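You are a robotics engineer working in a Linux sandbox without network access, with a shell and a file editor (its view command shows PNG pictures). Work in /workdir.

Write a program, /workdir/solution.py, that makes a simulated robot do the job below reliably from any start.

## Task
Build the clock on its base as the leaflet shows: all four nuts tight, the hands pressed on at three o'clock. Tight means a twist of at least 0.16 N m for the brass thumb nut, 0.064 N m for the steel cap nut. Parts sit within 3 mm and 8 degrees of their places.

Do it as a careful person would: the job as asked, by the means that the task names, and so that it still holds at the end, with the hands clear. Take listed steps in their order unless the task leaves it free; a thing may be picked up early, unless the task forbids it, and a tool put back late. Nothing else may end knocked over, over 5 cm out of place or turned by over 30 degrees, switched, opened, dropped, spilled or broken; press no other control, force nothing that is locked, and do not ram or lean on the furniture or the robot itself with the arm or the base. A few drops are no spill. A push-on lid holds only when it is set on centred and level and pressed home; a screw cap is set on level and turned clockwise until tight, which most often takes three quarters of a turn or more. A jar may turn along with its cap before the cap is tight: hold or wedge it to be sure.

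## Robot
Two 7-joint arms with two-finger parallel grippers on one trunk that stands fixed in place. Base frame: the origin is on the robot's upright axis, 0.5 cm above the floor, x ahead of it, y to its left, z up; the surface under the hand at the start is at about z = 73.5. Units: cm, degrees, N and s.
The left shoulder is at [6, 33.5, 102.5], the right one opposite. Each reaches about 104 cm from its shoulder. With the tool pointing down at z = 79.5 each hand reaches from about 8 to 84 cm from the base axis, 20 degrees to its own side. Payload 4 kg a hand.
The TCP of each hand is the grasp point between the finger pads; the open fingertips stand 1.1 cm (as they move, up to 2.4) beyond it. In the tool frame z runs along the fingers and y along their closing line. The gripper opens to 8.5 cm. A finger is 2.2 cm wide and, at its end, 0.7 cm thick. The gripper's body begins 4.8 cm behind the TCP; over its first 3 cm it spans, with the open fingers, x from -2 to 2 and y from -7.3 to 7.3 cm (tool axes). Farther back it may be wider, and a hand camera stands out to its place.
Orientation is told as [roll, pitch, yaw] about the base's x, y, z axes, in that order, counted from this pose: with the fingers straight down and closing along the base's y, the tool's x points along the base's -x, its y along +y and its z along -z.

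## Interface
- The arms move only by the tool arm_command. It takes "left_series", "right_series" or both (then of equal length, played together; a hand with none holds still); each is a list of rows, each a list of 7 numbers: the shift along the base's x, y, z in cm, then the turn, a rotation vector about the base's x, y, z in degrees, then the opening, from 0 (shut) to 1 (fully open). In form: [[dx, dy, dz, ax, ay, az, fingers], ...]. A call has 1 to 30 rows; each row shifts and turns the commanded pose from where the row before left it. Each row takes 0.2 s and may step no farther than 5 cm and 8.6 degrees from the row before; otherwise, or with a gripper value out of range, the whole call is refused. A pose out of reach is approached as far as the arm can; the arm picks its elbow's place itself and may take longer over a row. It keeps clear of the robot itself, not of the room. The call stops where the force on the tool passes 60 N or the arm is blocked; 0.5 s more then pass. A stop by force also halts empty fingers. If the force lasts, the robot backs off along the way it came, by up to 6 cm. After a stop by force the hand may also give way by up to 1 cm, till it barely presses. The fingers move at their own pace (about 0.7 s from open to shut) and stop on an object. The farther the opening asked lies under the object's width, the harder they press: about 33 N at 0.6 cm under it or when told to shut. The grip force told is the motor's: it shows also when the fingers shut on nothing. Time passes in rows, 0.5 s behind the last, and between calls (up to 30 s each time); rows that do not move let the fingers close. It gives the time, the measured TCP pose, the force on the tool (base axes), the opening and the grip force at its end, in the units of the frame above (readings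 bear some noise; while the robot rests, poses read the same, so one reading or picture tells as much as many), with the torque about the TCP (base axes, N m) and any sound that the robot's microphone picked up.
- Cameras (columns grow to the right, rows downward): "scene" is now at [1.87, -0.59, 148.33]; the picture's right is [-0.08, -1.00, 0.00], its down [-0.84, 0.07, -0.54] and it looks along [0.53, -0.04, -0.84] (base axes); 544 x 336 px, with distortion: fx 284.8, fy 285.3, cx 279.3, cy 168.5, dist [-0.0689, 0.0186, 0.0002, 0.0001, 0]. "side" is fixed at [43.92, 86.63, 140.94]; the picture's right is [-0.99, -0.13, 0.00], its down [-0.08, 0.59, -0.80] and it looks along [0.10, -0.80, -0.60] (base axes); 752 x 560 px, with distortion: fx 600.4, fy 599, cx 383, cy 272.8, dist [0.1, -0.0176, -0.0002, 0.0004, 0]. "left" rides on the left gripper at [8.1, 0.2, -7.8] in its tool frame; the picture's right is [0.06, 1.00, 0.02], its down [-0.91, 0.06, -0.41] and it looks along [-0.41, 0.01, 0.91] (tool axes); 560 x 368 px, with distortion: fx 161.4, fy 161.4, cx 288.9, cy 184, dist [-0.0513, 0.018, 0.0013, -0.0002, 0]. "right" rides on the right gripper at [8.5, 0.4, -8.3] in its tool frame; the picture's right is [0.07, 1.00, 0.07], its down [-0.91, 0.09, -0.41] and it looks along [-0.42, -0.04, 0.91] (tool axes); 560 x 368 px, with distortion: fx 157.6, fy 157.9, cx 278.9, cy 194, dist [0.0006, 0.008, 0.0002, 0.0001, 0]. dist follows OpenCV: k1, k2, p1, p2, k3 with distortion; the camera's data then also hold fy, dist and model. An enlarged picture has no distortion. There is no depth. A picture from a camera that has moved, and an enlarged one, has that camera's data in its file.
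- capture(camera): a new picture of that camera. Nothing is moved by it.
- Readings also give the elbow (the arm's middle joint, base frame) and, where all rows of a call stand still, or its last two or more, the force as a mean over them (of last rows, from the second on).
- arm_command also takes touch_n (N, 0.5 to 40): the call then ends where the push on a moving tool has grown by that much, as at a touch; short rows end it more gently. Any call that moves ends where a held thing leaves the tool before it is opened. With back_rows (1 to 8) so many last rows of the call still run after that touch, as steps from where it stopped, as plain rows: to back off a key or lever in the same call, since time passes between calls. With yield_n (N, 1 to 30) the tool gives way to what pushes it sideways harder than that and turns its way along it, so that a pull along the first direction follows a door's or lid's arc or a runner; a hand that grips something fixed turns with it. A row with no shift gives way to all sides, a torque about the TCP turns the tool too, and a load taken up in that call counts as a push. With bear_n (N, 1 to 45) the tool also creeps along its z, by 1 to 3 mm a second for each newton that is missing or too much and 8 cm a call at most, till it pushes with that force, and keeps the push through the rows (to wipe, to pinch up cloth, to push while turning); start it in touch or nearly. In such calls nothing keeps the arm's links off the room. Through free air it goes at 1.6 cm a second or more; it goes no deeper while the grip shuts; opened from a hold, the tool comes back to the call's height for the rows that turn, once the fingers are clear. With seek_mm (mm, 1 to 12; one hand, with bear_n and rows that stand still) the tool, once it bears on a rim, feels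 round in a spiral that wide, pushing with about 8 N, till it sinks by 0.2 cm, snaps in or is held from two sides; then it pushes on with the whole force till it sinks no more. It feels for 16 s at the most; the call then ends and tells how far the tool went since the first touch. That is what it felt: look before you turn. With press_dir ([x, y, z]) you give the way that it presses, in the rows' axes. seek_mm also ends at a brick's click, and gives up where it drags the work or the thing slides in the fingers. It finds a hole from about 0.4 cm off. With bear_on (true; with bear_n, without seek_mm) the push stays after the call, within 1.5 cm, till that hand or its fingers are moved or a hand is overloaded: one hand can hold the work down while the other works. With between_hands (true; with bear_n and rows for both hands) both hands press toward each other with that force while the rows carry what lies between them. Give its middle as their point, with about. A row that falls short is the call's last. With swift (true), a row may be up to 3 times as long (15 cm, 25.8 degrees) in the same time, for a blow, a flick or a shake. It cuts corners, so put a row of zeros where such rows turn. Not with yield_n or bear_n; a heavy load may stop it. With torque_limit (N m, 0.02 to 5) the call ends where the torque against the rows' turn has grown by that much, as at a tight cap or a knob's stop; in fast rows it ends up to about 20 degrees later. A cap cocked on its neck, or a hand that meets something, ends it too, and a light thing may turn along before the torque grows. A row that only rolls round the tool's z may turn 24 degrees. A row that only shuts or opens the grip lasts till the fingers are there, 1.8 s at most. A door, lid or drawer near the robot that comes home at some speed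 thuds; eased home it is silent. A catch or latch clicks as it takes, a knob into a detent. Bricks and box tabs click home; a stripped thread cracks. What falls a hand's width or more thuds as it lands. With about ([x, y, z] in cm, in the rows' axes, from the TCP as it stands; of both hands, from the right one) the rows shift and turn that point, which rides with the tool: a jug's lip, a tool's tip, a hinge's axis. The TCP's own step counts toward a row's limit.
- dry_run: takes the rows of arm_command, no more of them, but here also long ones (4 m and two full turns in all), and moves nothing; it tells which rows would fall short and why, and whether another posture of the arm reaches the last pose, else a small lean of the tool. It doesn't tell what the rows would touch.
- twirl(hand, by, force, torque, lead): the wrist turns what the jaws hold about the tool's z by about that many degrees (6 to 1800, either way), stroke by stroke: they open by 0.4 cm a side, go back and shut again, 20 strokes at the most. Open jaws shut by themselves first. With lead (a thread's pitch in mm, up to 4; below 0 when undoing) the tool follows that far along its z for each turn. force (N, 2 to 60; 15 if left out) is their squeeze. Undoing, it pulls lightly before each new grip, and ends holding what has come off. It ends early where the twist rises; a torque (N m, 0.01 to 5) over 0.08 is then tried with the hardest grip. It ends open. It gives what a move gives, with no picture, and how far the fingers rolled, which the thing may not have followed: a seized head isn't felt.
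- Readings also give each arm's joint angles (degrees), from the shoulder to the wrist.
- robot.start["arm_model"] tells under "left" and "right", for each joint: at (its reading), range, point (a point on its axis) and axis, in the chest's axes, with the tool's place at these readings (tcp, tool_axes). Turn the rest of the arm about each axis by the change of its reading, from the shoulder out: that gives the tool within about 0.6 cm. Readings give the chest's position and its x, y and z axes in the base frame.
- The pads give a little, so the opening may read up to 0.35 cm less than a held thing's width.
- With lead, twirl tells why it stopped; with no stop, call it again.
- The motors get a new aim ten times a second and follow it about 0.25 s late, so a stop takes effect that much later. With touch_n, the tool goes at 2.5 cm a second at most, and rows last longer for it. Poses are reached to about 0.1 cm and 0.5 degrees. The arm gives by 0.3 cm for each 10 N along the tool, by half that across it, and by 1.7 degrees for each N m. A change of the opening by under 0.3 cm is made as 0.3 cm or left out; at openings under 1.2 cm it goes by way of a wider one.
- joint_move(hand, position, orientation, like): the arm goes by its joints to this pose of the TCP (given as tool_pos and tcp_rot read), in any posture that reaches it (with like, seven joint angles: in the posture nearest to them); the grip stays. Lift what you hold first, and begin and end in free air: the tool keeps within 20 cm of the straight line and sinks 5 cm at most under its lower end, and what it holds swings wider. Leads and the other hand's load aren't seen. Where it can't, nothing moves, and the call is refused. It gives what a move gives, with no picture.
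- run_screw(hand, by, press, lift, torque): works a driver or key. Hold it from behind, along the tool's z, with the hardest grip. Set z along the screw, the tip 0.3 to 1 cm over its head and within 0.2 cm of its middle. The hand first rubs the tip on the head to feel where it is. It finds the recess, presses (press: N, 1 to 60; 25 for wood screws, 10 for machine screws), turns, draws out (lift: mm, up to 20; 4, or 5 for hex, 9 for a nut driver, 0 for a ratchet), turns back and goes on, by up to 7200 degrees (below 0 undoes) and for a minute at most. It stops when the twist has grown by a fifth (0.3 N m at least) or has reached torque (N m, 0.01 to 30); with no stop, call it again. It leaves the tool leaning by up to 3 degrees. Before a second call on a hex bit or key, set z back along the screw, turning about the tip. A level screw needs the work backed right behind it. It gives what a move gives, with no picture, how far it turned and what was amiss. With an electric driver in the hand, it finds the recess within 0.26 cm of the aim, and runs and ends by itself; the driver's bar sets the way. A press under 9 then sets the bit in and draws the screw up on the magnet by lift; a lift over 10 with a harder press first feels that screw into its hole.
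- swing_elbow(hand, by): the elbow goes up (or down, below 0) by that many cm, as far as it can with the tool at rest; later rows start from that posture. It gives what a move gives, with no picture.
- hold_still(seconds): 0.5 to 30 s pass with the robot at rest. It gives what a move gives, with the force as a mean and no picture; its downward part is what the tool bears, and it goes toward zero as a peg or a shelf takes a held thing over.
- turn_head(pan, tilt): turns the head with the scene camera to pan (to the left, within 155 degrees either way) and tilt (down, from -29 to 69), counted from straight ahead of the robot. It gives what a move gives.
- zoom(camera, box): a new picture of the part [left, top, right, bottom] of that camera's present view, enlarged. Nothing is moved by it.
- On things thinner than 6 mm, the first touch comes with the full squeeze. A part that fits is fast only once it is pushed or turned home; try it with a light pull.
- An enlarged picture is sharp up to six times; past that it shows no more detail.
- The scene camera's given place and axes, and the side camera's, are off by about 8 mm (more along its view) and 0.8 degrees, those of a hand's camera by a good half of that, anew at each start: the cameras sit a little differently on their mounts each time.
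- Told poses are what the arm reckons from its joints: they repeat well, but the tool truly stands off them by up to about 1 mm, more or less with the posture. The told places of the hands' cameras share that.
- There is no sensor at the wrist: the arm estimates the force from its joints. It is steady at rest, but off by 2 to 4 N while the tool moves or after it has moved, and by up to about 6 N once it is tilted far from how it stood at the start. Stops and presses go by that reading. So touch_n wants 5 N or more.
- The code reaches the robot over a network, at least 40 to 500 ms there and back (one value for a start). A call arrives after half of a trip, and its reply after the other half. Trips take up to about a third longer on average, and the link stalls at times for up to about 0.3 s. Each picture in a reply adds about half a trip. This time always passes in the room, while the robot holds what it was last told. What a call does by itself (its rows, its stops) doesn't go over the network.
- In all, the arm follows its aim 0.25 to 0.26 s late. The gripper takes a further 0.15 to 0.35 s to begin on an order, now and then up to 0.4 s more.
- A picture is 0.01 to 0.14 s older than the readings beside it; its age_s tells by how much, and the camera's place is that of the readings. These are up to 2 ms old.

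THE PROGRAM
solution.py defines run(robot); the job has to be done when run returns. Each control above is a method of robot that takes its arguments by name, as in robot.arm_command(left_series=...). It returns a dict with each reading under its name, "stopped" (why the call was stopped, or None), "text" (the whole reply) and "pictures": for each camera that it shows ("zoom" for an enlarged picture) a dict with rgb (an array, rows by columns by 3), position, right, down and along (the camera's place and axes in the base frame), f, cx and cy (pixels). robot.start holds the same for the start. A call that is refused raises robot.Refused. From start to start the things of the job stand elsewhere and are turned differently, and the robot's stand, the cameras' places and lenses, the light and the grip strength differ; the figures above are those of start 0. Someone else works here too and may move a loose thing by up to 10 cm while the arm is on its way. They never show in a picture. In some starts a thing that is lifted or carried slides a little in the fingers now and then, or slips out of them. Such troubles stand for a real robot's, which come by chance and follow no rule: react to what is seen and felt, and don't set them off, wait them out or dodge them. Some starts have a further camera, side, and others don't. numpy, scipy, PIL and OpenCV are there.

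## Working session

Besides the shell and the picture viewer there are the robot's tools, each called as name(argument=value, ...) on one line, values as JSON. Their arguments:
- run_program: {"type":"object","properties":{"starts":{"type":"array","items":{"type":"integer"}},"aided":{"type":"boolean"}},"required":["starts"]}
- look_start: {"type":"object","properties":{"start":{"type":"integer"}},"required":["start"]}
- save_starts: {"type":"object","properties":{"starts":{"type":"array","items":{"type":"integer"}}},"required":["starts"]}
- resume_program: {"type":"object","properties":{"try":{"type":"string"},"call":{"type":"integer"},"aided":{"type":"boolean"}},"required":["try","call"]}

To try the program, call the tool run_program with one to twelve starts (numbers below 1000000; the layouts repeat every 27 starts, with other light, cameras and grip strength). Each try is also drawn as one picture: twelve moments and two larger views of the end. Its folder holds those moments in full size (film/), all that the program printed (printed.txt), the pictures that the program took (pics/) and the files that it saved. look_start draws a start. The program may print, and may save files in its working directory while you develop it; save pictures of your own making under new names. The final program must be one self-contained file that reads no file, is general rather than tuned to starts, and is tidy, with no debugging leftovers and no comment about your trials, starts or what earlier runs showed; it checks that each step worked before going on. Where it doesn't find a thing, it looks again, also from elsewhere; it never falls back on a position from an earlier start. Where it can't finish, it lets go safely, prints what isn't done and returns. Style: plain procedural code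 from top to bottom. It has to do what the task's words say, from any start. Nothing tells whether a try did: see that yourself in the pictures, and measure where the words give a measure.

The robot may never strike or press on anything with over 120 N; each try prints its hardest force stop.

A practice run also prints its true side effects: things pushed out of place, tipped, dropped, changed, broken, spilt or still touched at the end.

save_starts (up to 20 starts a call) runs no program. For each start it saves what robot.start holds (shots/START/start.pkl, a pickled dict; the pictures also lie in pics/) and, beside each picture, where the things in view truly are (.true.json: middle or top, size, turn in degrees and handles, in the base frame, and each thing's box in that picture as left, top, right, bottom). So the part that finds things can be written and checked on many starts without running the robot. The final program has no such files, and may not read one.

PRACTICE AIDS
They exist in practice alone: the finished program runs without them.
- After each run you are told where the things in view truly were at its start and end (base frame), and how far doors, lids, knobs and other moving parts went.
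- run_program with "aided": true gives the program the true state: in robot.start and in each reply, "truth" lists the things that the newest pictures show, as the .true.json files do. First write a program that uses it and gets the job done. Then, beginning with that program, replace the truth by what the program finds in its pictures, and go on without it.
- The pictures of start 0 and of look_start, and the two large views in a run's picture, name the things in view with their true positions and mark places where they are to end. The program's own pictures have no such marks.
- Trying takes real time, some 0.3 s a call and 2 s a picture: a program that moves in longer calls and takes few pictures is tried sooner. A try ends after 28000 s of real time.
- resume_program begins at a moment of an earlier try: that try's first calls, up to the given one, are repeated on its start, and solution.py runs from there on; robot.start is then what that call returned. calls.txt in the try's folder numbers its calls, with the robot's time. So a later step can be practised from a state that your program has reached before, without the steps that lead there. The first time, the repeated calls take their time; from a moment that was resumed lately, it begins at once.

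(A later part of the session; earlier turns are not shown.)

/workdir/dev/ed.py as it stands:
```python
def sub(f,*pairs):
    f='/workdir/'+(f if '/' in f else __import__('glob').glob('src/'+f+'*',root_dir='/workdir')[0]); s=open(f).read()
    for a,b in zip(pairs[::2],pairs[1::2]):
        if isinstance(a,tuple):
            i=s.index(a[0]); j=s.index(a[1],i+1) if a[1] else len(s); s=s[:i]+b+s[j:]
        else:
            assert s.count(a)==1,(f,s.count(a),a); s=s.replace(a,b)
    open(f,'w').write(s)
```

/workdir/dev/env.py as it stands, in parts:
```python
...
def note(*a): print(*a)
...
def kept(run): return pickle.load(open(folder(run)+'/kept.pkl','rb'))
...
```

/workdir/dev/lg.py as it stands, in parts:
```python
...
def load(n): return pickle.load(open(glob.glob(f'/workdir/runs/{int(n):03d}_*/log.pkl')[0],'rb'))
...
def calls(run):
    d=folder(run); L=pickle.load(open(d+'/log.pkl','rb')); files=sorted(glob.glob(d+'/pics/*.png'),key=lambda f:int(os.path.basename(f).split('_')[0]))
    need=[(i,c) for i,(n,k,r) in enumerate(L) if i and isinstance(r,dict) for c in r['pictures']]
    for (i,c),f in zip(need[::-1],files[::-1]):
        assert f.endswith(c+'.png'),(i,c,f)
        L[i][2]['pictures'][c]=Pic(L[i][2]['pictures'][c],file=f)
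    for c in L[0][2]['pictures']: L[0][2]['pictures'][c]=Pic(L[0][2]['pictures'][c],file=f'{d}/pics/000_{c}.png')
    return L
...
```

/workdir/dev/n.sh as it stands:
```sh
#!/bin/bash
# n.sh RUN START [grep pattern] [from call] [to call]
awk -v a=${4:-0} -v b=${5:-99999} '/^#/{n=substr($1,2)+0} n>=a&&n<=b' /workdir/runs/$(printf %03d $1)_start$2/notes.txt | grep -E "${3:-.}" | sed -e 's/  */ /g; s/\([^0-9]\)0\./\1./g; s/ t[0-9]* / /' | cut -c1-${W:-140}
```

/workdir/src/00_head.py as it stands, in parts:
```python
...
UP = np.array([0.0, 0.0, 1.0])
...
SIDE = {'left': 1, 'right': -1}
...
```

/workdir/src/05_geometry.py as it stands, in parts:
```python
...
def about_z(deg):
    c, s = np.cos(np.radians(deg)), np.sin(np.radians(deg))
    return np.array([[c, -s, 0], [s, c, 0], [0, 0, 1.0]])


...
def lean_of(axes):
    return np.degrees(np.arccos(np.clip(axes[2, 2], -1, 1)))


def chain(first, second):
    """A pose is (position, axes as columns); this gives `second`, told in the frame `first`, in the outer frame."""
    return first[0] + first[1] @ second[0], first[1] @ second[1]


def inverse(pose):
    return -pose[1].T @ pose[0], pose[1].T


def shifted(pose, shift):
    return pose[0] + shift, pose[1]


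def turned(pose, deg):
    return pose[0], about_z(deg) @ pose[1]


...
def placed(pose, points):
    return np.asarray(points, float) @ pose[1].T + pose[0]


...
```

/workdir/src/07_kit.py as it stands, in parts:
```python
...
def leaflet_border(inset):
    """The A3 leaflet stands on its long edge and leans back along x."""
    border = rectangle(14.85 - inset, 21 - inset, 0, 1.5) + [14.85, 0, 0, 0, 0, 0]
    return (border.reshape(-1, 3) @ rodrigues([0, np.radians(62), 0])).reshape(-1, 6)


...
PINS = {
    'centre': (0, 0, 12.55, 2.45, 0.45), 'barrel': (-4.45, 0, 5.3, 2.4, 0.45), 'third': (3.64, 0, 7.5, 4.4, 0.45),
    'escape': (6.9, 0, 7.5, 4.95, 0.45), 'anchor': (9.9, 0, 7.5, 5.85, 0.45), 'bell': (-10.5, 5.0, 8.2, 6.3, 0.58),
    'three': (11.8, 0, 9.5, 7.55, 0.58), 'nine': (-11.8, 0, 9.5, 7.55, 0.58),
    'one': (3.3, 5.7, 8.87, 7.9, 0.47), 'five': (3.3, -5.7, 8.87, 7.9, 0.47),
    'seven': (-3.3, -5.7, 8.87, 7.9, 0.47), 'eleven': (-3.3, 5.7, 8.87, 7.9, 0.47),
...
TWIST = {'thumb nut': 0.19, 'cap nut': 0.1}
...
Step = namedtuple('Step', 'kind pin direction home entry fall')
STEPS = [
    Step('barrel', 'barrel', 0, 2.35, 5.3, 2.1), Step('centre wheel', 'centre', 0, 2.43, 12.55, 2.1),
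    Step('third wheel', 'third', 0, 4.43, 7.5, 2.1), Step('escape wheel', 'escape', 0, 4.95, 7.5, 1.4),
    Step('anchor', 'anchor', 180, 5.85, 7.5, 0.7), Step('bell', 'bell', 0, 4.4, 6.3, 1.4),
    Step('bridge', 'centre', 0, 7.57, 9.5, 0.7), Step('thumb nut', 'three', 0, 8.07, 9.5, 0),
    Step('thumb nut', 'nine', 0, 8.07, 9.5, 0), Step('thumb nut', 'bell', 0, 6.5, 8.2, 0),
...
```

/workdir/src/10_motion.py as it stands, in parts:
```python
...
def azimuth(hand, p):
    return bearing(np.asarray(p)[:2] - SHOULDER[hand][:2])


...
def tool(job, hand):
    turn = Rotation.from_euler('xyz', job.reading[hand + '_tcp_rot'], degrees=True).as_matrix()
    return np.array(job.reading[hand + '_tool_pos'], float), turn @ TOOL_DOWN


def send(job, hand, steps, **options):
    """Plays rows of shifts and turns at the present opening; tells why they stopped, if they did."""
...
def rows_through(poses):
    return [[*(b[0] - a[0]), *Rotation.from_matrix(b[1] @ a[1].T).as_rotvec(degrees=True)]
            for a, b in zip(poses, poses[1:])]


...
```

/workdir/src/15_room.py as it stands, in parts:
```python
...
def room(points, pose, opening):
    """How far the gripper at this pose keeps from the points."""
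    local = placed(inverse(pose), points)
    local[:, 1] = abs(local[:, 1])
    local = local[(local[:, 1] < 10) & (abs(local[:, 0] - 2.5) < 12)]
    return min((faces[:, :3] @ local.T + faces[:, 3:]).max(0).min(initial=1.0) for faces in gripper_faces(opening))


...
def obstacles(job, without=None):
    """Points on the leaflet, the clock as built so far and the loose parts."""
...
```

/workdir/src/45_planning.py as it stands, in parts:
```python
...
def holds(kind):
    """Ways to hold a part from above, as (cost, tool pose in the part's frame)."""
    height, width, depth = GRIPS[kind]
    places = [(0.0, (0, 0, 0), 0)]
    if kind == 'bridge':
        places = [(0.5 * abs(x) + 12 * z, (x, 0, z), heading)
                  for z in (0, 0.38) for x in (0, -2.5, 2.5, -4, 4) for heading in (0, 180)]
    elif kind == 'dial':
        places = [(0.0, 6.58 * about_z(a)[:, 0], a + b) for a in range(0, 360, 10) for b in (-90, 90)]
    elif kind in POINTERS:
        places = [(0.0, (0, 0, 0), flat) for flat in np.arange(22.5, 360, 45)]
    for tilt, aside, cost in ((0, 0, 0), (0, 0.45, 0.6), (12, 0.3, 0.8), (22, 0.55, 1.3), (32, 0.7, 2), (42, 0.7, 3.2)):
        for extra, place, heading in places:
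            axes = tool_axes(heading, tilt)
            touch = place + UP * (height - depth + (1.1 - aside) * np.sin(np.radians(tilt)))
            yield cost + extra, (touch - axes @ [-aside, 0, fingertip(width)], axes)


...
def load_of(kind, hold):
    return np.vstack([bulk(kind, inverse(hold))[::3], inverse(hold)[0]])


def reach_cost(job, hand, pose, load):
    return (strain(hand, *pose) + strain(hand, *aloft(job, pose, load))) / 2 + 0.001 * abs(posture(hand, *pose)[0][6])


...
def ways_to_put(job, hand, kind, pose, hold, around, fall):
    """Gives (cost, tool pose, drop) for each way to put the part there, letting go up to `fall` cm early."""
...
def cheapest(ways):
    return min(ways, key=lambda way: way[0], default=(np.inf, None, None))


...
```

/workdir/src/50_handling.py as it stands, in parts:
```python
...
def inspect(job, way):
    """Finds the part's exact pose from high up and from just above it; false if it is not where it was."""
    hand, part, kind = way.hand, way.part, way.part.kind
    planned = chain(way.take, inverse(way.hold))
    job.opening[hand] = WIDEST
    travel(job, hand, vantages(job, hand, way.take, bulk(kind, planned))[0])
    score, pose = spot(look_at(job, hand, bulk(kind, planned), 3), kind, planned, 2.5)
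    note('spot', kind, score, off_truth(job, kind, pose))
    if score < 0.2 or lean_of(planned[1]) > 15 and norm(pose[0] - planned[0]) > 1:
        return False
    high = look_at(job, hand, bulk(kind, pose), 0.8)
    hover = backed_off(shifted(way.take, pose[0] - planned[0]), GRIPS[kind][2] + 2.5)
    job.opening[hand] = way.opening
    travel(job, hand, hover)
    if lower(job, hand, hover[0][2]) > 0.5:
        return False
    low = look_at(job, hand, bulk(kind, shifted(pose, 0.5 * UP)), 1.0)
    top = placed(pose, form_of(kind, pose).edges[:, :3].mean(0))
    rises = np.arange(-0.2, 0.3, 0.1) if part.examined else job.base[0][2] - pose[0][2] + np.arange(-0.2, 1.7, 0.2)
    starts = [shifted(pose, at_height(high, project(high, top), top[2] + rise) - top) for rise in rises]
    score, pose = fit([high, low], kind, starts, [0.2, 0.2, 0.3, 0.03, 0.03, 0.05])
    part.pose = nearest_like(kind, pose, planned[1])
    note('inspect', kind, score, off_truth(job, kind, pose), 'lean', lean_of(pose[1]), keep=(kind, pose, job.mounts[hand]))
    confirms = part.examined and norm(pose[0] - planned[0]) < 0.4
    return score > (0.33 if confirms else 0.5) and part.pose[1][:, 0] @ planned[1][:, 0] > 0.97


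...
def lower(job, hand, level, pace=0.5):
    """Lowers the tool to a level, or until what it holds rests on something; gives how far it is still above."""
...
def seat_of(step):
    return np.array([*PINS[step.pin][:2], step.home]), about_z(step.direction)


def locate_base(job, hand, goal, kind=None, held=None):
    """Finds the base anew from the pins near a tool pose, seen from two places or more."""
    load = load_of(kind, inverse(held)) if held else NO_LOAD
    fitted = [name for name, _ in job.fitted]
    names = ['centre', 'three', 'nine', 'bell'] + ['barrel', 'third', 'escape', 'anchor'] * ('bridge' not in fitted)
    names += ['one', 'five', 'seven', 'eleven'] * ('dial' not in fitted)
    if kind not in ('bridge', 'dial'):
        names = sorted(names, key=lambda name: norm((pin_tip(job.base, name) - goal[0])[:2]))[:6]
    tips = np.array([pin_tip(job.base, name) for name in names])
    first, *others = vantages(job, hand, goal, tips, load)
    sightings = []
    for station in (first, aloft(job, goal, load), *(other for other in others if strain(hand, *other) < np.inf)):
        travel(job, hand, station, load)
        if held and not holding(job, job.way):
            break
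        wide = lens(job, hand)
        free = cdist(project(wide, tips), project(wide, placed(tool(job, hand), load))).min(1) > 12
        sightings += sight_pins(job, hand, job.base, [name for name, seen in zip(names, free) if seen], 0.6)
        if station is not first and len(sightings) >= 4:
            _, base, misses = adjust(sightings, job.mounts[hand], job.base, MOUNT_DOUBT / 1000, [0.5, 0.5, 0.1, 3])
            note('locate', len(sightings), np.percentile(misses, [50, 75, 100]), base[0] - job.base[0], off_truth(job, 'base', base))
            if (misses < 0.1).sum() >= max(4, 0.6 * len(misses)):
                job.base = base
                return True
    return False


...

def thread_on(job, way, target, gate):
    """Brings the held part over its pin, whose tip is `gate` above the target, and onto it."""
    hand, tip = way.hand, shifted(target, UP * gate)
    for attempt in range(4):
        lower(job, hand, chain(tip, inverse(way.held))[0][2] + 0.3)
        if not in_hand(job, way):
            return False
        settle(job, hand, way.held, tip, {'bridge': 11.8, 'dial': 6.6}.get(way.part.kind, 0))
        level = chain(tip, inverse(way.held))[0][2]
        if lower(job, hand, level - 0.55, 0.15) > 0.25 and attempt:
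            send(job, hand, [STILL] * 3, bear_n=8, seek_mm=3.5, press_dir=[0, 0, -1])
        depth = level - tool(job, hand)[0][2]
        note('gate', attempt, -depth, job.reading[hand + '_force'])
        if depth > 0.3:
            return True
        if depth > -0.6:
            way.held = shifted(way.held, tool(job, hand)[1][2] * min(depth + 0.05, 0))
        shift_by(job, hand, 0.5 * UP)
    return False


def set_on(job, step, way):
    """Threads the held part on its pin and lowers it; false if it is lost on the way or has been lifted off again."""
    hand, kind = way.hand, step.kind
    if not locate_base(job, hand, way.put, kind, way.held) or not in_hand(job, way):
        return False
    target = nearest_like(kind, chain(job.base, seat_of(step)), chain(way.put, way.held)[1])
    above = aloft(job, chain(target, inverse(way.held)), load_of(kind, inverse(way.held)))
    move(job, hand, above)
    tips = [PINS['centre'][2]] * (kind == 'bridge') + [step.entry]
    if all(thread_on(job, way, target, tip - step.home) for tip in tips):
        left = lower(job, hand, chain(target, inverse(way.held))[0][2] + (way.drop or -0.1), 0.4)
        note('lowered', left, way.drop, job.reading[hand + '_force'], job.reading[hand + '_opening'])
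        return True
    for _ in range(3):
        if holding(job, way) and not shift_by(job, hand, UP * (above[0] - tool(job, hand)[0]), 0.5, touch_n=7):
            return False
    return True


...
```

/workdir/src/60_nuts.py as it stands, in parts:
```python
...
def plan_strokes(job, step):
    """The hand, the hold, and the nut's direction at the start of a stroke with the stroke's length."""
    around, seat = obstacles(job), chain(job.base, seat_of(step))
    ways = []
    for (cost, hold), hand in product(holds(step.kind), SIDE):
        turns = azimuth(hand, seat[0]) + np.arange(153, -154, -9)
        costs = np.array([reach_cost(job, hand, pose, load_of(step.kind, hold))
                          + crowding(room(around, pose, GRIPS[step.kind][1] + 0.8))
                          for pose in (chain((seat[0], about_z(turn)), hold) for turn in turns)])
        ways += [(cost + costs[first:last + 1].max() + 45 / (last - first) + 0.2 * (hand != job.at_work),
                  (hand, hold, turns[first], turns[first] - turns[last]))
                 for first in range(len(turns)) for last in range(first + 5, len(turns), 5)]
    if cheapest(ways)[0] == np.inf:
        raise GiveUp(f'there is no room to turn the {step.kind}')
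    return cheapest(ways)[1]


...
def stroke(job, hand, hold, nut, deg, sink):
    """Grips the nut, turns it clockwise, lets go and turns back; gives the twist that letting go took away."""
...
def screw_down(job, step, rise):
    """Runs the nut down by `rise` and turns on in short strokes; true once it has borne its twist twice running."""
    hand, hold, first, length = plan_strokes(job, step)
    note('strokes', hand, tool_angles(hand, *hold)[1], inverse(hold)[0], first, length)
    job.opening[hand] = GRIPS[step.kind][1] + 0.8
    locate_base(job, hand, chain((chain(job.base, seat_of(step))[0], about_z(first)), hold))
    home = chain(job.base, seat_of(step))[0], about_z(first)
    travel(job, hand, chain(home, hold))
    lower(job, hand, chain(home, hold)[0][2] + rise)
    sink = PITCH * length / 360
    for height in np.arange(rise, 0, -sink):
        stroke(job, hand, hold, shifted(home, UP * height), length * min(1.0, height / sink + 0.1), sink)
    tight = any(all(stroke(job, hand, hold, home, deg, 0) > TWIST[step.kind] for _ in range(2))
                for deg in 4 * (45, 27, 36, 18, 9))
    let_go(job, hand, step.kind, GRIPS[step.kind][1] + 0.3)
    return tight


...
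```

run_program(starts=[88,115,27,137,140,143], aided=true)

```text
start 88: the program ran to its end; ended at 2078 s after 1243 calls; force stops 0; side effects: none; picture: runs/019_start88/film.png
truly, at the start (base frame, cm): clock base middle [73.3, 15.1, 81.0], turned -64.0 degrees; spring barrel middle [41.9, 54.9, 75.7], turned 177.0 degrees; centre wheel middle [64.8, 55.7, 77.7], turned 175.0 degrees; copper third wheel middle [75.5, 50.6, 76.0], turned -149.0 degrees; steel escape wheel middle [56.1, 53.2, 75.9], turned 14.0 degrees; black anchor middle [65.4, -22.0, 75.4], turned 116.0 degrees; brass bridge middle [57.4, 9.7, 76.1], turned 108.0 degrees; clock bell middle [51.0, 28.4, 75.7], turned 169.0 degrees; small hour wheel middle [67.5, -14.8, 75.5], turned 30.0 degrees; dial ring middle [83.8, -12.6, 75.4], turned -39.0 degrees; brass thumb nut middle [54.7, 35.7, 75.2], turned -83.0 degrees; brass thumb nut middle [47.2, 44.3, 75.2], turned -57.0 degrees; brass thumb nut middle [66.2, -2.3, 75.2], turned -167.0 degrees; short hour hand middle [64.4, -29.2, 75.1], turned -64.0 degrees; long minute hand middle [90.2, -31.5, 75.1], turned 11.0 degrees; steel cap nut middle [67.3, -7.3, 75.4], turned 125.0 degrees
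truly, at the end (base frame, cm): clock base middle [73.5, 14.6, 81.0], turned -64.0 degrees; spring barrel middle [71.5, 18.6, 78.0], turned 134.0 degrees; centre wheel middle [73.5, 14.6, 79.1], turned 148.0 degrees; copper third wheel middle [75.1, 11.3, 80.4], turned 138.0 degrees; steel escape wheel middle [76.6, 8.4, 80.9], turned -30.0 degrees; black anchor middle [77.7, 6.1, 81.3], turned -62.0 degrees; brass bridge middle [73.4, 14.6, 82.5], turned 116.0 degrees; clock bell middle [73.3, 26.2, 80.2], turned 176.0 degrees; small hour wheel middle [73.5, 14.6, 83.6], turned 36.0 degrees; dial ring middle [73.5, 14.6, 83.3], turned -64.0 degrees; brass thumb nut middle [73.3, 26.2, 81.8], turned -17.0 degrees; brass thumb nut middle [68.3, 25.1, 83.3], turned -89.0 degrees; brass thumb nut middle [78.7, 4.0, 83.3], turned 166.0 degrees; short hour hand middle [74.4, 12.7, 84.9], turned -64.0 degrees; long minute hand middle [76.4, 15.9, 85.8], turned -65.0 degrees; steel cap nut middle [73.5, 14.6, 87.0], turned 131.0 degrees
The clock is built.

start 115: the program ran to its end; ended at 1086 s after 686 calls; force stops 0; side effects: none; picture: runs/019_start115/film.png
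truly, at the start (base frame, cm): clock base middle [73.3, 15.1, 80.9], turned -64.0 degrees; spring barrel middle [41.9, 54.9, 75.6], turned 177.0 degrees; centre wheel middle [64.8, 55.7, 77.6], turned 175.0 degrees; copper third wheel middle [75.5, 50.6, 75.9], turned -149.0 degrees; steel escape wheel middle [56.1, 53.2, 75.8], turned 14.0 degrees; black anchor middle [65.4, -22.0, 75.3], turned 116.0 degrees; brass bridge middle [57.4, 9.7, 76.0], turned 108.0 degrees; clock bell middle [51.0, 28.4, 75.6], turned 169.0 degrees; small hour wheel middle [67.5, -14.8, 75.4], turned 30.0 degrees; dial ring middle [83.8, -12.6, 75.3], turned -39.0 degrees; brass thumb nut middle [54.7, 35.7, 75.1], turned -83.0 degrees; brass thumb nut middle [47.2, 44.3, 75.1], turned -57.0 degrees; brass thumb nut middle [66.2, -2.3, 75.1], turned -167.0 degrees; short hour hand middle [64.4, -29.2, 75.0], turned -64.0 degrees; long minute hand middle [90.2, -31.5, 75.0], turned 11.0 degrees; steel cap nut middle [67.3, -7.3, 75.3], turned 125.0 degrees
truly, at the end (base frame, cm): clock base middle [73.3, 15.1, 80.9], turned -64.0 degrees; spring barrel middle [71.3, 19.1, 77.9], turned 133.0 degrees; centre wheel middle [73.2, 15.1, 79.0], turned 143.0 degrees; copper third wheel middle [74.9, 11.8, 80.3], turned 138.0 degrees; steel escape wheel middle [76.4, 8.9, 80.8], turned -30.0 degrees; black anchor middle [77.4, 6.7, 81.2], turned -63.0 degrees; brass bridge middle [73.3, 15.1, 83.4], turned 116.0 degrees; clock bell middle [73.1, 26.8, 80.1], turned 175.0 degrees; small hour wheel middle [67.5, -14.8, 75.4], turned 30.0 degrees; dial ring middle [83.8, -12.6, 75.3], turned -39.0 degrees; brass thumb nut middle [54.7, 35.7, 75.1], turned -83.0 degrees; brass thumb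 nut middle [47.2, 44.3, 75.1], turned -57.0 degrees; brass thumb nut middle [66.2, -2.3, 75.1], turned -167.0 degrees; short hour hand middle [64.4, -29.2, 75.0], turned -64.0 degrees; long minute hand middle [90.2, -31.5, 75.0], turned 11.0 degrees; steel cap nut middle [67.3, -7.3, 75.3], turned 125.0 degrees
The clock is not finished: the bridge is not to be found. Still to be fitted: bridge, thumb nut, thumb nut, thumb nut, hour wheel, dial, hour hand, minute hand, cap nut.

start 27: the program ran to its end; ended at 2107 s after 1196 calls; force stops 0; side effects: none; picture: runs/019_start27/film.png
truly, at the start (base frame, cm): clock base middle [52.3, -4.9, 79.6], turned 92.0 degrees; spring barrel middle [47.5, 21.1, 74.3], turned -146.0 degrees; centre wheel middle [62.6, 44.2, 75.3], turned 162.0 degrees; copper third wheel middle [74.1, 34.2, 74.6], turned 156.0 degrees; steel escape wheel middle [40.1, 20.3, 74.5], turned 160.0 degrees; black anchor middle [35.0, 13.1, 74.0], turned 121.0 degrees; brass bridge middle [37.7, -13.6, 74.7], turned 102.0 degrees; clock bell middle [44.5, 42.0, 74.3], turned -99.0 degrees; small hour wheel middle [28.2, -22.8, 74.1], turned -80.0 degrees; dial ring middle [61.9, -35.7, 74.0], turned -105.0 degrees; brass thumb nut middle [44.5, -23.4, 73.8], turned -113.0 degrees; brass thumb nut middle [51.8, -28.8, 73.8], turned -22.0 degrees; brass thumb nut middle [43.0, -38.5, 73.8], turned -46.0 degrees; short hour hand middle [66.0, -51.1, 73.7], turned -35.0 degrees; long minute hand middle [33.9, -40.2, 73.7], turned 64.0 degrees; steel cap nut middle [42.8, 29.6, 74.0], turned 51.0 degrees
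truly, at the end (base frame, cm): clock base middle [52.2, -4.9, 79.6], turned 92.0 degrees; spring barrel middle [52.4, -9.3, 76.6], turned -164.0 degrees; centre wheel middle [52.2, -4.9, 77.7], turned 103.0 degrees; copper third wheel middle [52.1, -1.2, 79.0], turned 87.0 degrees; steel escape wheel middle [52.0, 2.0, 79.5], turned 165.0 degrees; black anchor middle [51.9, 4.5, 79.9], turned 91.0 degrees; brass bridge middle [52.2, -4.9, 81.1], turned 92.0 degrees; clock bell middle [47.7, -15.5, 78.8], turned -148.0 degrees; small hour wheel middle [52.3, -4.9, 82.2], turned -171.0 degrees; dial ring middle [52.2, -4.9, 81.8], turned 92.0 degrees; brass thumb nut middle [47.6, -15.6, 80.4], turned -78.0 degrees; brass thumb nut middle [51.8, 6.9, 81.9], turned 8.0 degrees; brass thumb nut middle [52.6, -16.7, 81.9], turned -55.0 degrees; short hour hand middle [52.1, -2.8, 83.5], turned 92.0 degrees; long minute hand middle [49.0, -5.0, 84.4], turned 92.0 degrees; steel cap nut middle [52.2, -4.9, 85.5], turned 13.0 degrees
The clock is built.

start 137: the program ran to its end; ended at 2221 s after 1150 calls; force stops 0; side effects: none; picture: runs/019_start137/film.png
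truly, at the start (base frame, cm): clock base middle [73.5, -14.8, 80.7], turned -86.0 degrees; spring barrel middle [59.8, 24.0, 75.4], turned 56.0 degrees; centre wheel middle [78.8, 10.2, 77.4], turned 23.0 degrees; copper third wheel middle [90.0, 22.4, 75.7], turned -35.0 degrees; steel escape wheel middle [77.9, 21.6, 76.6], turned 6.0 degrees; black anchor middle [60.5, -27.3, 75.2], turned -47.0 degrees; brass bridge middle [54.4, -11.5, 75.9], turned 71.0 degrees; clock bell middle [57.7, 8.8, 75.5], turned 88.0 degrees; small hour wheel middle [69.5, 10.2, 75.2], turned -32.0 degrees; dial ring middle [76.4, -40.3, 75.2], turned -95.0 degrees; brass thumb nut middle [60.8, -41.6, 75.0], turned -59.0 degrees; brass thumb nut middle [67.3, 39.2, 75.0], turned 104.0 degrees; brass thumb nut middle [52.4, -30.8, 75.0], turned 47.0 degrees; short hour hand middle [58.0, -53.0, 74.9], turned 17.0 degrees; long minute hand middle [77.0, -51.7, 74.9], turned -85.0 degrees; steel cap nut middle [53.6, -34.5, 75.1], turned 127.0 degrees
truly, at the end (base frame, cm): clock base middle [73.4, -14.8, 80.7], turned -86.0 degrees; spring barrel middle [73.1, -10.4, 77.8], turned -70.0 degrees; centre wheel middle [73.5, -14.8, 78.8], turned -11.0 degrees; copper third wheel middle [73.7, -18.4, 80.1], turned -2.0 degrees; steel escape wheel middle [73.9, -21.7, 80.6], turned 61.0 degrees; black anchor middle [74.1, -24.2, 81.0], turned -86.0 degrees; brass bridge middle [73.4, -14.9, 82.3], turned 94.0 degrees; clock bell middle [77.6, -3.9, 80.0], turned 32.0 degrees; small hour wheel middle [73.4, -14.8, 83.3], turned -62.0 degrees; dial ring middle [73.4, -14.8, 83.0], turned -86.0 degrees; brass thumb nut middle [74.3, -26.6, 83.1], turned -55.0 degrees; brass thumb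 nut middle [77.6, -4.0, 81.6], turned 100.0 degrees; brass thumb nut middle [72.6, -3.0, 83.1], turned -10.0 degrees; short hour hand middle [73.6, -16.9, 84.6], turned -86.0 degrees; long minute hand middle [76.6, -14.6, 85.5], turned -86.0 degrees; steel cap nut middle [73.4, -14.8, 86.7], turned 101.0 degrees
The clock is built.

start 140: the program ran to its end; ended at 1134 s after 712 calls; force stops 0; side effects: none; picture: runs/019_start140/film.png
truly, at the start (base frame, cm): clock base middle [78.2, -9.7, 80.3], turned -112.0 degrees; spring barrel middle [61.7, 20.0, 75.0], turned -16.0 degrees; centre wheel middle [87.8, 18.7, 76.0], turned 13.0 degrees; copper third wheel middle [66.3, 31.5, 75.3], turned 170.0 degrees; steel escape wheel middle [58.1, 28.5, 75.2], turned -75.0 degrees; black anchor middle [54.0, -37.7, 74.7], turned 95.0 degrees; brass bridge middle [53.7, -8.9, 75.4], turned 81.0 degrees; clock bell middle [71.3, 19.1, 75.0], turned 69.0 degrees; small hour wheel middle [75.1, 36.6, 74.8], turned 176.0 degrees; dial ring middle [73.4, -36.2, 74.7], turned -85.0 degrees; brass thumb nut middle [55.2, -26.7, 74.5], turned -35.0 degrees; brass thumb nut middle [49.8, -28.1, 74.5], turned 106.0 degrees; brass thumb nut middle [60.5, -46.6, 74.5], turned -30.0 degrees; short hour hand middle [61.6, -38.2, 74.4], turned 84.0 degrees; long minute hand middle [46.1, -49.0, 74.4], turned 67.0 degrees; steel cap nut middle [55.1, 7.9, 74.7], turned -86.0 degrees
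truly, at the end (base frame, cm): clock base middle [78.2, -9.7, 80.3], turned -112.0 degrees; spring barrel middle [79.8, -5.5, 77.3], turned 12.0 degrees; centre wheel middle [78.2, -9.7, 78.4], turned 1.0 degrees; copper third wheel middle [76.8, -13.0, 79.7], turned 118.0 degrees; steel escape wheel middle [75.6, -16.1, 80.2], turned -78.0 degrees; black anchor middle [74.7, -18.4, 80.6], turned -110.0 degrees; brass bridge middle [78.2, -9.6, 81.8], turned -112.0 degrees; clock bell middle [86.7, -1.8, 79.5], turned 67.0 degrees; small hour wheel middle [75.1, 36.6, 74.8], turned 176.0 degrees; dial ring middle [73.4, -36.2, 74.7], turned -85.0 degrees; brass thumb nut middle [73.8, -20.6, 82.6], turned -53.0 degrees; brass thumb nut middle [82.6, 1.3, 82.6], turned 148.0 degrees; brass thumb nut middle [86.7, -1.8, 81.7], turned 63.0 degrees; short hour hand middle [61.6, -38.2, 74.4], turned 84.0 degrees; long minute hand middle [46.1, -49.0, 74.4], turned 67.0 degrees; steel cap nut middle [55.1, 7.9, 74.7], turned -86.0 degrees
The clock is not finished: there is no room to turn the thumb nut. Still to be fitted: thumb nut, hour wheel, dial, hour hand, minute hand, cap nut.

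start 143: the program ran to its end; ended at 1986 s after 1069 calls; force stops 0; side effects: none; picture: runs/019_start143/film.png
truly, at the start (base frame, cm): clock base middle [66.2, -2.3, 80.0], turned -68.0 degrees; spring barrel middle [47.3, -35.4, 74.7], turned 17.0 degrees; centre wheel middle [51.3, 36.5, 75.7], turned -140.0 degrees; copper third wheel middle [77.3, 40.0, 75.0], turned 69.0 degrees; steel escape wheel middle [67.5, 43.2, 74.9], turned 31.0 degrees; black anchor middle [56.8, -30.6, 74.4], turned 42.0 degrees; brass bridge middle [46.5, -0.8, 75.1], turned 98.0 degrees; clock bell middle [55.3, 20.3, 74.7], turned 167.0 degrees; small hour wheel middle [45.3, 26.1, 74.5], turned -178.0 degrees; dial ring middle [85.4, -25.9, 74.4], turned 11.0 degrees; brass thumb nut middle [52.0, -21.6, 74.2], turned -70.0 degrees; brass thumb nut middle [62.4, -22.9, 74.2], turned -78.0 degrees; brass thumb nut middle [60.6, 36.8, 74.2], turned 84.0 degrees; short hour hand middle [53.6, -47.1, 74.1], turned 98.0 degrees; long minute hand middle [70.0, -48.5, 74.1], turned 47.0 degrees; steel cap nut middle [78.3, 11.7, 74.4], turned 101.0 degrees
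truly, at the end (base frame, cm): clock base middle [66.2, -2.3, 80.0], turned -68.0 degrees; spring barrel middle [64.5, 1.8, 77.0], turned 79.0 degrees; centre wheel middle [66.2, -2.3, 78.0], turned -119.0 degrees; copper third wheel middle [67.5, -5.7, 79.3], turned -7.0 degrees; steel escape wheel middle [68.8, -8.7, 79.8], turned -14.0 degrees; black anchor middle [69.7, -11.0, 80.3], turned -67.0 degrees; brass bridge middle [66.2, -2.2, 81.5], turned 112.0 degrees; clock bell middle [66.9, 9.3, 79.2], turned 159.0 degrees; small hour wheel middle [66.2, -2.3, 82.6], turned 163.0 degrees; dial ring middle [66.2, -2.3, 82.2], turned -68.0 degrees; brass thumb nut middle [66.9, 9.3, 80.8], turned -109.0 degrees; brass thumb nut middle [70.6, -13.2, 82.3], turned -80.0 degrees; brass thumb nut middle [61.8, 8.6, 82.3], turned 42.0 degrees; short hour hand middle [67.0, -4.3, 83.8], turned -69.0 degrees; long minute hand middle [69.2, -1.1, 84.8], turned -69.0 degrees; steel cap nut middle [66.2, -2.3, 85.9], turned 78.0 degrees
The clock is built.
```

```bash
cd /workdir && W=150 dev/n.sh 19 115 | sed -n '/== bridge/,$p' | grep -v "state" | head -32; for s in 88 27 137 140 143; do dev/n.sh 19 $s "ANCHOR|PUSH|pushed" | sed 's/ off \[[^]]*\]//; s/ tilt.*//; s/ANCHOR/A/; s/^#[0-9]* //' | tr '\n' ';'; echo; done
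```

```text
#345 == bridge centre direct left 2.49 [-72.21 22. . ] [-63.66 22. ] 2.2 3.6
#347 spot bridge .81 off [-.09 -.03 -.02] -.4 tilt 0
#351 inspect bridge .9 off [-.08 -.02 .03] -.4 tilt 0 lean .0
#354 take bridge [ .02 .01 -.01] 2.19 False
#356 in hand bridge .83 [ .08 -.01 -. ] lean .0 off [-.07 -.07 .03] -.4 tilt 0 2.19
#370 locate 12 [.01 .01 .02] [-. -.01 -.06] off [-.12 .01 .06] tilt 0
#371 in hand bridge .72 [.03 .05 . ] lean .0 off [-.04 -. .15] -.2 tilt 0 2.19
#374 in hand bridge .69 [-. -.03 -. ] lean .0 off [ .02 -.06 .08] .3 tilt 0 2.19
#375 settle 1 .03 .02
#376 gate 0 -.54 [1.6, -.8, .8]
#378 in hand bridge .69 [-.29 -.02 . ] lean 2.02 off [-.14 .2 .07] .3 tilt 0 2.19
#388 settle 9 .14 -.22
#390 gate 0 -.51 [-1.2, -.5, 1.0]
#393 lowered 1.07 0 [.6, .0, 3.5] 2.19
#399 seated bridge 2 .76 [.13 . .96] -.74 true off [-.12 .01 .13] -179.7 tilt 5
#405 seated bridge 5 .73 [ .08 -.01 1.04] -.6 true off [-.12 .01 .13] -179.7 tilt 5
#405 == bridge centre direct left 1.16 [-63.98 7.67 -1.6 ] [-63.71 12. ] 2.2 3.6
#407 spot bridge .11 off [-. .02 1.17] -.6 tilt 5
#407 LOST bridge
#411 follow .61 [ .05 -. -.04]
#431 survey hour wheel .67 [ 67.29 -14.77 74.66] off [-.21 .03 .06] tilt 0
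#431 survey minute hand .81 [ 90.57 -34.63 74.66] off [-.24 .01 .06] -1.0 tilt 0
#431 survey hour hand .77 [ 63.15 -27.23 74.66] off [-.31 .06 .06] .0 tilt 0
#431 survey thumb nut .79 [66.11 -2.37 74.66] off [-.09 -.07 .06] tilt 0
#431 survey thumb nut .76 [47.01 44.25 74.66] off [-.19 -.05 .06] tilt 0
#431 survey thumb nut .74 [54.58 35.66 74.66] off [-.12 -.04 .06] tilt 0
#431 survey cap nut .71 [67.17 -7.35 74.66] off [-.13 -.05 .06] tilt 0
#437 examine bridge .24 lean 5.42 gap 1.68 [79.23 17.47 76.25] off [ 5.93 2.37 -5.85] -179.3 tilt 5
#443 examine bridge .2 lean 5.25 gap 1.41 [78.25 19.53 76. ] off [ 4.95 4.43 -6.1 ] -.2 tilt 5
#449 examine bridge .24 lean .0 gap 2.09 [66.8 13.44 76.25] off [-6.5 -1.66 -5.85] .3 tilt 5
#455 examine bridge .12 lean 12.42 gap 1.06 [82.77 11.14 77.58] off [ 9.47 -3.96 -4.52] 5.5 tilt 5
#469 examine bridge .26 lean 9.56 gap 2.8 [73.19 15.02 78.14] off [-.11 -.08 -3.96] 179.5 tilt 5
A .89 .75 .3;PUSH 2.45 left [-63.47 24. . ];pushed [.52 .06 .06] [3.2, -4.1, -1.5];A .89 .64 .2;A .89 .59 .1;A .88 3.51 .1;PUSH 2.46 left [-63.38 24. . ];pushed [.62 .01 .14] [.5, -2.1, -1.6];A .88 -1.37 .3;A .9 .56 .1;A .89 .58 .1;A .89 3.63 .2;PUSH 3.15 left [-63.46 24. . ];pushed [.56 .12 .19] [-.1, -1.7, .0];A .9 1.3 -.2;
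A .82 .32 .4;PUSH .25 right [92.1 -. . ];pushed [ .75 -.05 -. ] [-.3, 2.6, .2];A .79 .42 -.5;A .78 3.56 -.4;PUSH .25 right [92.02 -. . ];pushed [ .7 -.02 .06] [.6, 4.2, 1.5];A .83 -.56 .5;A .86 3.54 .4;PUSH .25 right [91.88 -. . ];pushed [ .72 -.09 .13] [.1, 2.7, -.9];A .82 -.72 .2;A .78 -.7 .3;A .79 3.34 .4;A .86 3.73 -.4;PUSH .25 right [91.84 -. . ];pushed [ .73 -.04 .2 ] [-.2, 3.5, 1.3];A .81 -.53 .3;
A .89 1.71 -.1;PUSH .49 right [94.16 -. . ];pushed [ .65 -.02 .01] [-.8, -.9, -.2];A .88 .13 .3;A .86 4.1 .1;PUSH .49 right [94.02 -. . ];pushed [.67 .03 .11] [-1.3, -1.2, .6];A .87 .93 -.0;A .87 3.82 .1;PUSH .49 right [94.27 -. . ];pushed [ .71 -.01 . ] [-1.9, -2.0, .7];A .89 -.01 .3;A .89 .18 .5;A .88 .52 -.1;A .88 3.82 .1;PUSH .49 right [94.32 -. . ];pushed [.71 .06 .1 ] [-.7, -2.7, .3];A .87 .19 .5;
A .78 3.51 -.3;PUSH .53 right [68.16 -. . ];pushed [ .66 -.13 .01] [-1.6, -3.8, 2.4];A .81 -.15 .0;A .79 1.48 -.4;
A .88 .22 .2;PUSH .34 right [-68.07 -. . ];pushed [ .7 -.08 .12] [1.4, -2.9, 1.6];A .88 .7 -.4;A .89 3.09 .2;A .89 3.39 .4;A .88 3.4 .4;A .88 3.45 .4;A .88 4.19 .6;PUSH .32 right [-68.63 -. . ];pushed [.67 .03 .07] [1.0, -5.0, 2.1];A .87 2.22 .6;
```

```bash
cd /workdir && python3 - <<'E'
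exec(open('dev/env.py').read())
job=SimpleNamespace(**pickle.loads([k for k in kept('19_140') if k[1]=='state'][9][2])); step=STEPS[9]
around, seat = obstacles(job), chain(job.base, seat_of(step))
for (cost,hold),hand in product(list(holds('thumb nut'))[4:],SIDE):
    turns = azimuth(hand, seat[0]) + np.arange(63, -64, -9); P=[chain((seat[0], about_z(t)), hold) for t in turns]
    print(cost,hand,'reach',np.array([reach_cost(job,hand,p,load_of(step.kind,hold)) for p in P]).round(1))
    print('   room',np.array([room(around,p,3) for p in P]).round(2), '\n   leaf',np.array([room(job.leaflet,p,3) for p in P]).round(2))
L=calls('19_115')
for i in range(372,396):
    n,k,r=L[i]
    if n=='arm_command':
        s=np.array(k.get('left_series'))
        print(i,s[:,[0,1,2,5]].sum(0).round(2),r['left_tool_pos'],r['left_tcp_rot'][2],r['left_force'],r['left_moment'],'STOP' if r['stopped'] else '')
    else:
        print(i,n,[(t['centre'],t['yaw'],t['tilt']) for t in r.get('truth',[]) if 'bridge' in t['name']])
import json
for s in range(14):
    d=json.load(open(glob.glob(f'shots/{s}/pics/*scene*.true.json')[0])); d=d if isinstance(d,list) else d.get('things',d)
    t=[t for t in d if t['name']=='clock base'][0]; print(s,t['centre'][:2],t['yaw'],end='; ')
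E
```

```text
2.0 left reach [inf inf inf inf inf inf inf 0.6 inf inf inf inf inf inf inf]
   room [0.45 0.38 0.26 0.18 0.2  0.28 0.33 0.44 0.43 0.43 0.42 0.32 0.26 0.19 0.16] 
   leaf [1. 1. 1. 1. 1. 1. 1. 1. 1. 1. 1. 1. 1. 1. 1.]
2.0 right reach [inf inf inf inf inf 0.5 0.3 0.2 0.3 0.5 inf inf inf inf inf]
   room [0.48 0.39 0.26 0.38 0.42 0.46 0.38 0.25 0.18 0.2  0.28 0.33 0.44 0.43 0.42] 
   leaf [1. 1. 1. 1. 1. 1. 1. 1. 1. 1. 1. 1. 1. 1. 1.]
3.2 left reach [inf inf inf 0.7 0.1 0.  0.1 0.1 0.1 0.  0.1 0.7 inf inf inf]
   room [-0.02 -0.07 -0.08 -0.02 -0.01  0.    0.07  0.1   0.25  0.21  0.09  0.07 -0.   -0.04 -0.01] 
   leaf [1. 1. 1. 1. 1. 1. 1. 1. 1. 1. 1. 1. 1. 1. 1.]
3.2 right reach [inf inf inf 0.3 0.1 0.  0.2 0.3 0.2 0.  0.1 0.3 inf inf inf]
   room [ 0.55  0.45  0.04 -0.09 -0.03 -0.02 -0.07 -0.07 -0.02 -0.01 -0.    0.08  0.1   0.25  0.21] 
   leaf [1. 1. 1. 1. 1. 1. 1. 1. 1. 1. 1. 1. 1. 1. 1.]
372 [ 0.03  0.12 -0.08 -0.48] [72.94, 15.52, 91.54] 115.9 [1.2, 0.4, 0.0] [0.16, 0.03, -0.19] 
373 [ 0.    0.   -1.64  0.  ] [72.99, 15.61, 89.87] 115.9 [0.4, 0.0, 1.5] [0.09, 0.12, 0.04] 
374 capture [([73.2, 15.2, 87.7], 116.0, 0)]
375 [-0.04 -0.03  0.    0.02] [72.97, 15.56, 89.89] 115.9 [-0.1, -0.9, -1.4] [0.26, -0.02, 0.01] 
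376 [ 0.    0.   -0.84  0.  ] [73.01, 15.53, 89.06] 115.9 [1.6, -0.8, 0.8] [0.34, 0.35, -0.01] 
377 [ 0.    0.   -2.21  0.  ] [72.95, 15.5, 86.86] 115.9 [-0.2, -2.7, 0.6] [0.46, 0.01, 0.1] 
378 capture [([73.2, 15.1, 84.7], 116.0, 0)]
379 [ 0.12 -0.19  0.   -0.02] [73.05, 15.42, 86.89] 115.9 [-1.8, 2.7, 0.6] [-0.04, 0.05, -0.08] 
380 [ 0.01 -0.06  0.   -0.01] [73.06, 15.42, 86.98] 115.9 [-2.1, 2.2, 1.6] [0.29, 0.26, -0.16] 
381 [ 0.   -0.06  0.   -0.01] [73.04, 15.42, 87.0] 115.9 [-1.6, 2.7, 1.5] [0.31, 0.24, -0.15] 
382 [ 0.01 -0.06  0.   -0.03] [73.04, 15.41, 87.0] 115.9 [-1.8, 3.7, 1.7] [0.34, 0.26, -0.15] 
383 [ 0.01 -0.06  0.   -0.03] [73.04, 15.41, 87.0] 115.9 [-1.9, 3.7, 1.7] [0.33, 0.25, -0.15] 
384 [ 0.01 -0.06  0.   -0.03] [73.05, 15.41, 87.0] 116.0 [-4.3, 5.9, 2.1] [0.24, 0.24, -0.13] 
385 [ 0.01 -0.06  0.   -0.06] [73.05, 15.41, 87.0] 116.0 [-4.4, 6.0, 2.1] [0.23, 0.23, -0.13] 
386 [ 0.01 -0.06  0.   -0.06] [73.05, 15.41, 87.0] 116.0 [-4.8, 6.9, 2.4] [0.27, 0.25, -0.13] 
387 [ 0.01 -0.06  0.   -0.06] [73.05, 15.4, 87.0] 116.1 [-5.2, 8.0, 2.5] [0.28, 0.26, -0.13] 
388 [ 0.01 -0.05  0.   -0.11] [73.06, 15.41, 86.99] 115.6 [-5.5, 8.1, 1.1] [0.11, 0.11, -0.03] 
389 [ 0.    0.   -0.98  0.  ] [73.14, 15.44, 86.72] 115.5 [-1.4, 0.9, -0.9] [0.1, 0.0, 0.05] STOP
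390 [ 0.    0.   -0.71  0.  ] [73.12, 15.45, 86.05] 115.6 [-1.2, -0.5, 1.0] [0.25, 0.0, 0.17] 
391 [ 0.    0.   -1.52  0.  ] [73.1, 15.47, 85.6] 115.6 [-0.2, -1.0, 2.6] [0.32, -0.05, 0.13] STOP
392 [ 0.    0.   -1.07  0.  ] [73.1, 15.48, 85.6] 115.6 [0.0, -1.0, 2.7] [0.23, 0.01, 0.14] STOP
393 [ 0.    0.   -1.07  0.  ] [73.11, 15.47, 85.6] 115.6 [0.6, 0.0, 3.5] [0.02, -0.01, 0.06] STOP
394 [0. 0. 0. 0.] [73.11, 15.47, 85.6] 115.6 [1.2, -0.4, 3.2] [0.13, 0.05, 0.07] 
395 [0.   0.   3.25 0.  ] [73.12, 15.38, 88.86] 115.6 [1.2, -1.4, -0.1] [0.23, 0.05, 0.03] 
0 [52.3, -4.9] 92.0; 1 [67.3, 13.9] -73.0; 2 [73.5, -14.8] -86.0; 3 [73.8, -4.5] -103.0; 4 [65.3, 19.1] -78.0; 5 [78.2, -9.7] -112.0; 6 [65.7, 13.3] -68.0; 7 [73.3, 15.1] -64.0; 8 [66.2, -2.3] -68.0; 9 [67.3, 21.4] -69.0; 10 [70.6, -6.0] -83.0; 11 [65.7, -9.9] -103.0; 12 [67.0, 9.4] -79.0; 13 [68.9, 3.5] -98.0; 
```

```bash
cd /workdir && python3 - <<'E'
exec(open('dev/ed.py').read())
sub('45','''    for tilt, aside, cost in ((0, 0, 0), (0, 0.45, 0.6), (12, 0.3, 0.8), (22, 0.55, 1.3), (32, 0.7, 2), (42, 0.7, 3.2)):
''','''    for tilt, aside, cost in ((0, 0, 0), (0, 0.45, 0.6), (12, 0.3, 0.8), (22, 0.55, 1.3), (32, 0.7, 2), (37, 0.7, 2.6),
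                              (42, 0.7, 3.2), (48, 0.7, 4.5)):
''')
sub('60','for last in range(first + 5, len(turns), 5)]','for last in range(first + 2, len(turns))]',
 'stroke(job, hand, hold, home, deg, 0)','stroke(job, hand, hold, home, min(deg, length), 0)')
sub('70','< 3.5','< 4.5')
sub('50','''    if score < 0.2 or lean_of(planned[1]) > 15 and norm(pose[0] - planned[0]) > 1:
        return False
''','''    if score < 0.2 or lean_of(planned[1]) > 15 and norm(pose[0] - planned[0]) > 1:
        if not part.examined:
            return False
        pose = planned
''',
('''def thread_on(''','''    for attempt in range(4):'''),'''def thread_on(job, way, tip):
    """Brings the held part to the pose in which it meets the tip of its pin, and onto the pin."""
    hand = way.hand
''',
'''def set_on(''','''def rock(job, way, deg):
    """Rocks the held part about its axis under a light push, so that its holes find their pins."""
    part = chain(tool(job, way.hand), way.held)
    poses = [chain(turned(part, deg * k / 2), inverse(way.held)) for k in (0, 1, 2, 1, 0, -1, -2, -1, 0)]
    send(job, way.hand, rows_through(poses), bear_n=6, press_dir=[0, 0, -1])


def set_on(''',
('''    tips = [PINS['centre'][2]]''','''        return True
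    for _ in range(3)'''),'''    if thread_on(job, way, shifted(target, UP * (step.entry - step.home))):
        level = chain(target, inverse(way.held))[0][2] + (way.drop or -0.1)
        for deg in (1, 1, 1.6, 2.4):
            if lower(job, hand, level, 0.3) < 0.4 or kind not in ('bridge', 'dial'):
                break
            note('ROCK', tool(job, hand)[0][2] - level)
            rock(job, way, deg)
        note('lowered', tool(job, hand)[0][2] - level, way.drop, job.reading[hand + '_force'], job.reading[hand + '_opening'])
''')
sub('07',"Step('bridge', 'centre', 0, 7.57, 9.5, 0.7)","Step('bridge', 'centre', 0, 7.57, 12.55, 0.7)")
E
cat > dev/t_far.py <<'E'
exec(open('/workdir/dev/env.py').read())
job=SimpleNamespace(**pickle.loads([k for k in kept('19_140') if k[1]=='state'][0][2])); job.loose=[]; leaf=placed(inverse(job.base),job.leaflet)
for x,y,yaw in product(map(float,sys.argv[1].split(',')),(-10,0,8),(-115,-90,-65,90)):
    job.base=(np.array([x,y,74.]),about_z(yaw)); job.leaflet=placed((np.array([x+17,y,74]),about_z(0)),np.vstack([leaflet_border(i) for i in np.arange(0,14,2)])[:,:3]); out=[]
    for i,step in enumerate(STEPS):
        job.fitted=[(s.kind,seat_of(s)) for s in STEPS[:i]]; around=obstacles(job); target=chain(job.base,seat_of(step))
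        ok=any(cheapest(ways_to_put(job,h,step.kind,target,hold,around,step.fall))[0]<np.inf for c,hold in holds(step.kind) for h in SIDE)
        if not ok: out.append(step.kind+'/'+step.pin)
        elif step.kind in TWIST:
            try:
                s=plan_strokes(job,step)[3]
                if s<45: out.append(f'({step.pin} {s:.0f})')
            except GiveUp: out.append('turn '+step.pin)
    if out: print(x,y,yaw,out)
E
time python3 dev/t_far.py 76,79,82
```

```text
76.0 0 -65 ['anchor/anchor']
79.0 -10 -90 ['anchor/anchor', 'bridge/centre']
79.0 -10 -65 ['anchor/anchor']
79.0 -10 90 ['anchor/anchor', 'bridge/centre']
79.0 0 -90 ['anchor/anchor', 'bridge/centre']
79.0 0 -65 ['anchor/anchor']
79.0 0 90 ['anchor/anchor', 'bridge/centre']
79.0 8 -90 ['anchor/anchor', 'bridge/centre']
79.0 8 -65 ['anchor/anchor']
79.0 8 90 ['anchor/anchor', 'bridge/centre']
82.0 -10 -115 ['(bell 18)']
82.0 -10 -90 ['anchor/anchor', 'bridge/centre']
82.0 -10 -65 ['anchor/anchor']
82.0 -10 90 ['anchor/anchor', 'bridge/centre']
82.0 0 -115 ['(bell 36)']
82.0 0 -90 ['anchor/anchor', 'bridge/centre']
82.0 0 -65 ['anchor/anchor']
82.0 0 90 ['anchor/anchor', 'bridge/centre']
82.0 8 -115 ['anchor/anchor', '(bell 36)']
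82.0 8 -90 ['anchor/anchor', 'bridge/centre']
82.0 8 -65 ['anchor/anchor']
82.0 8 90 ['anchor/anchor', 'bridge/centre']
real	0m46.259s
user	0m44.090s
sys	0m0.134s
```

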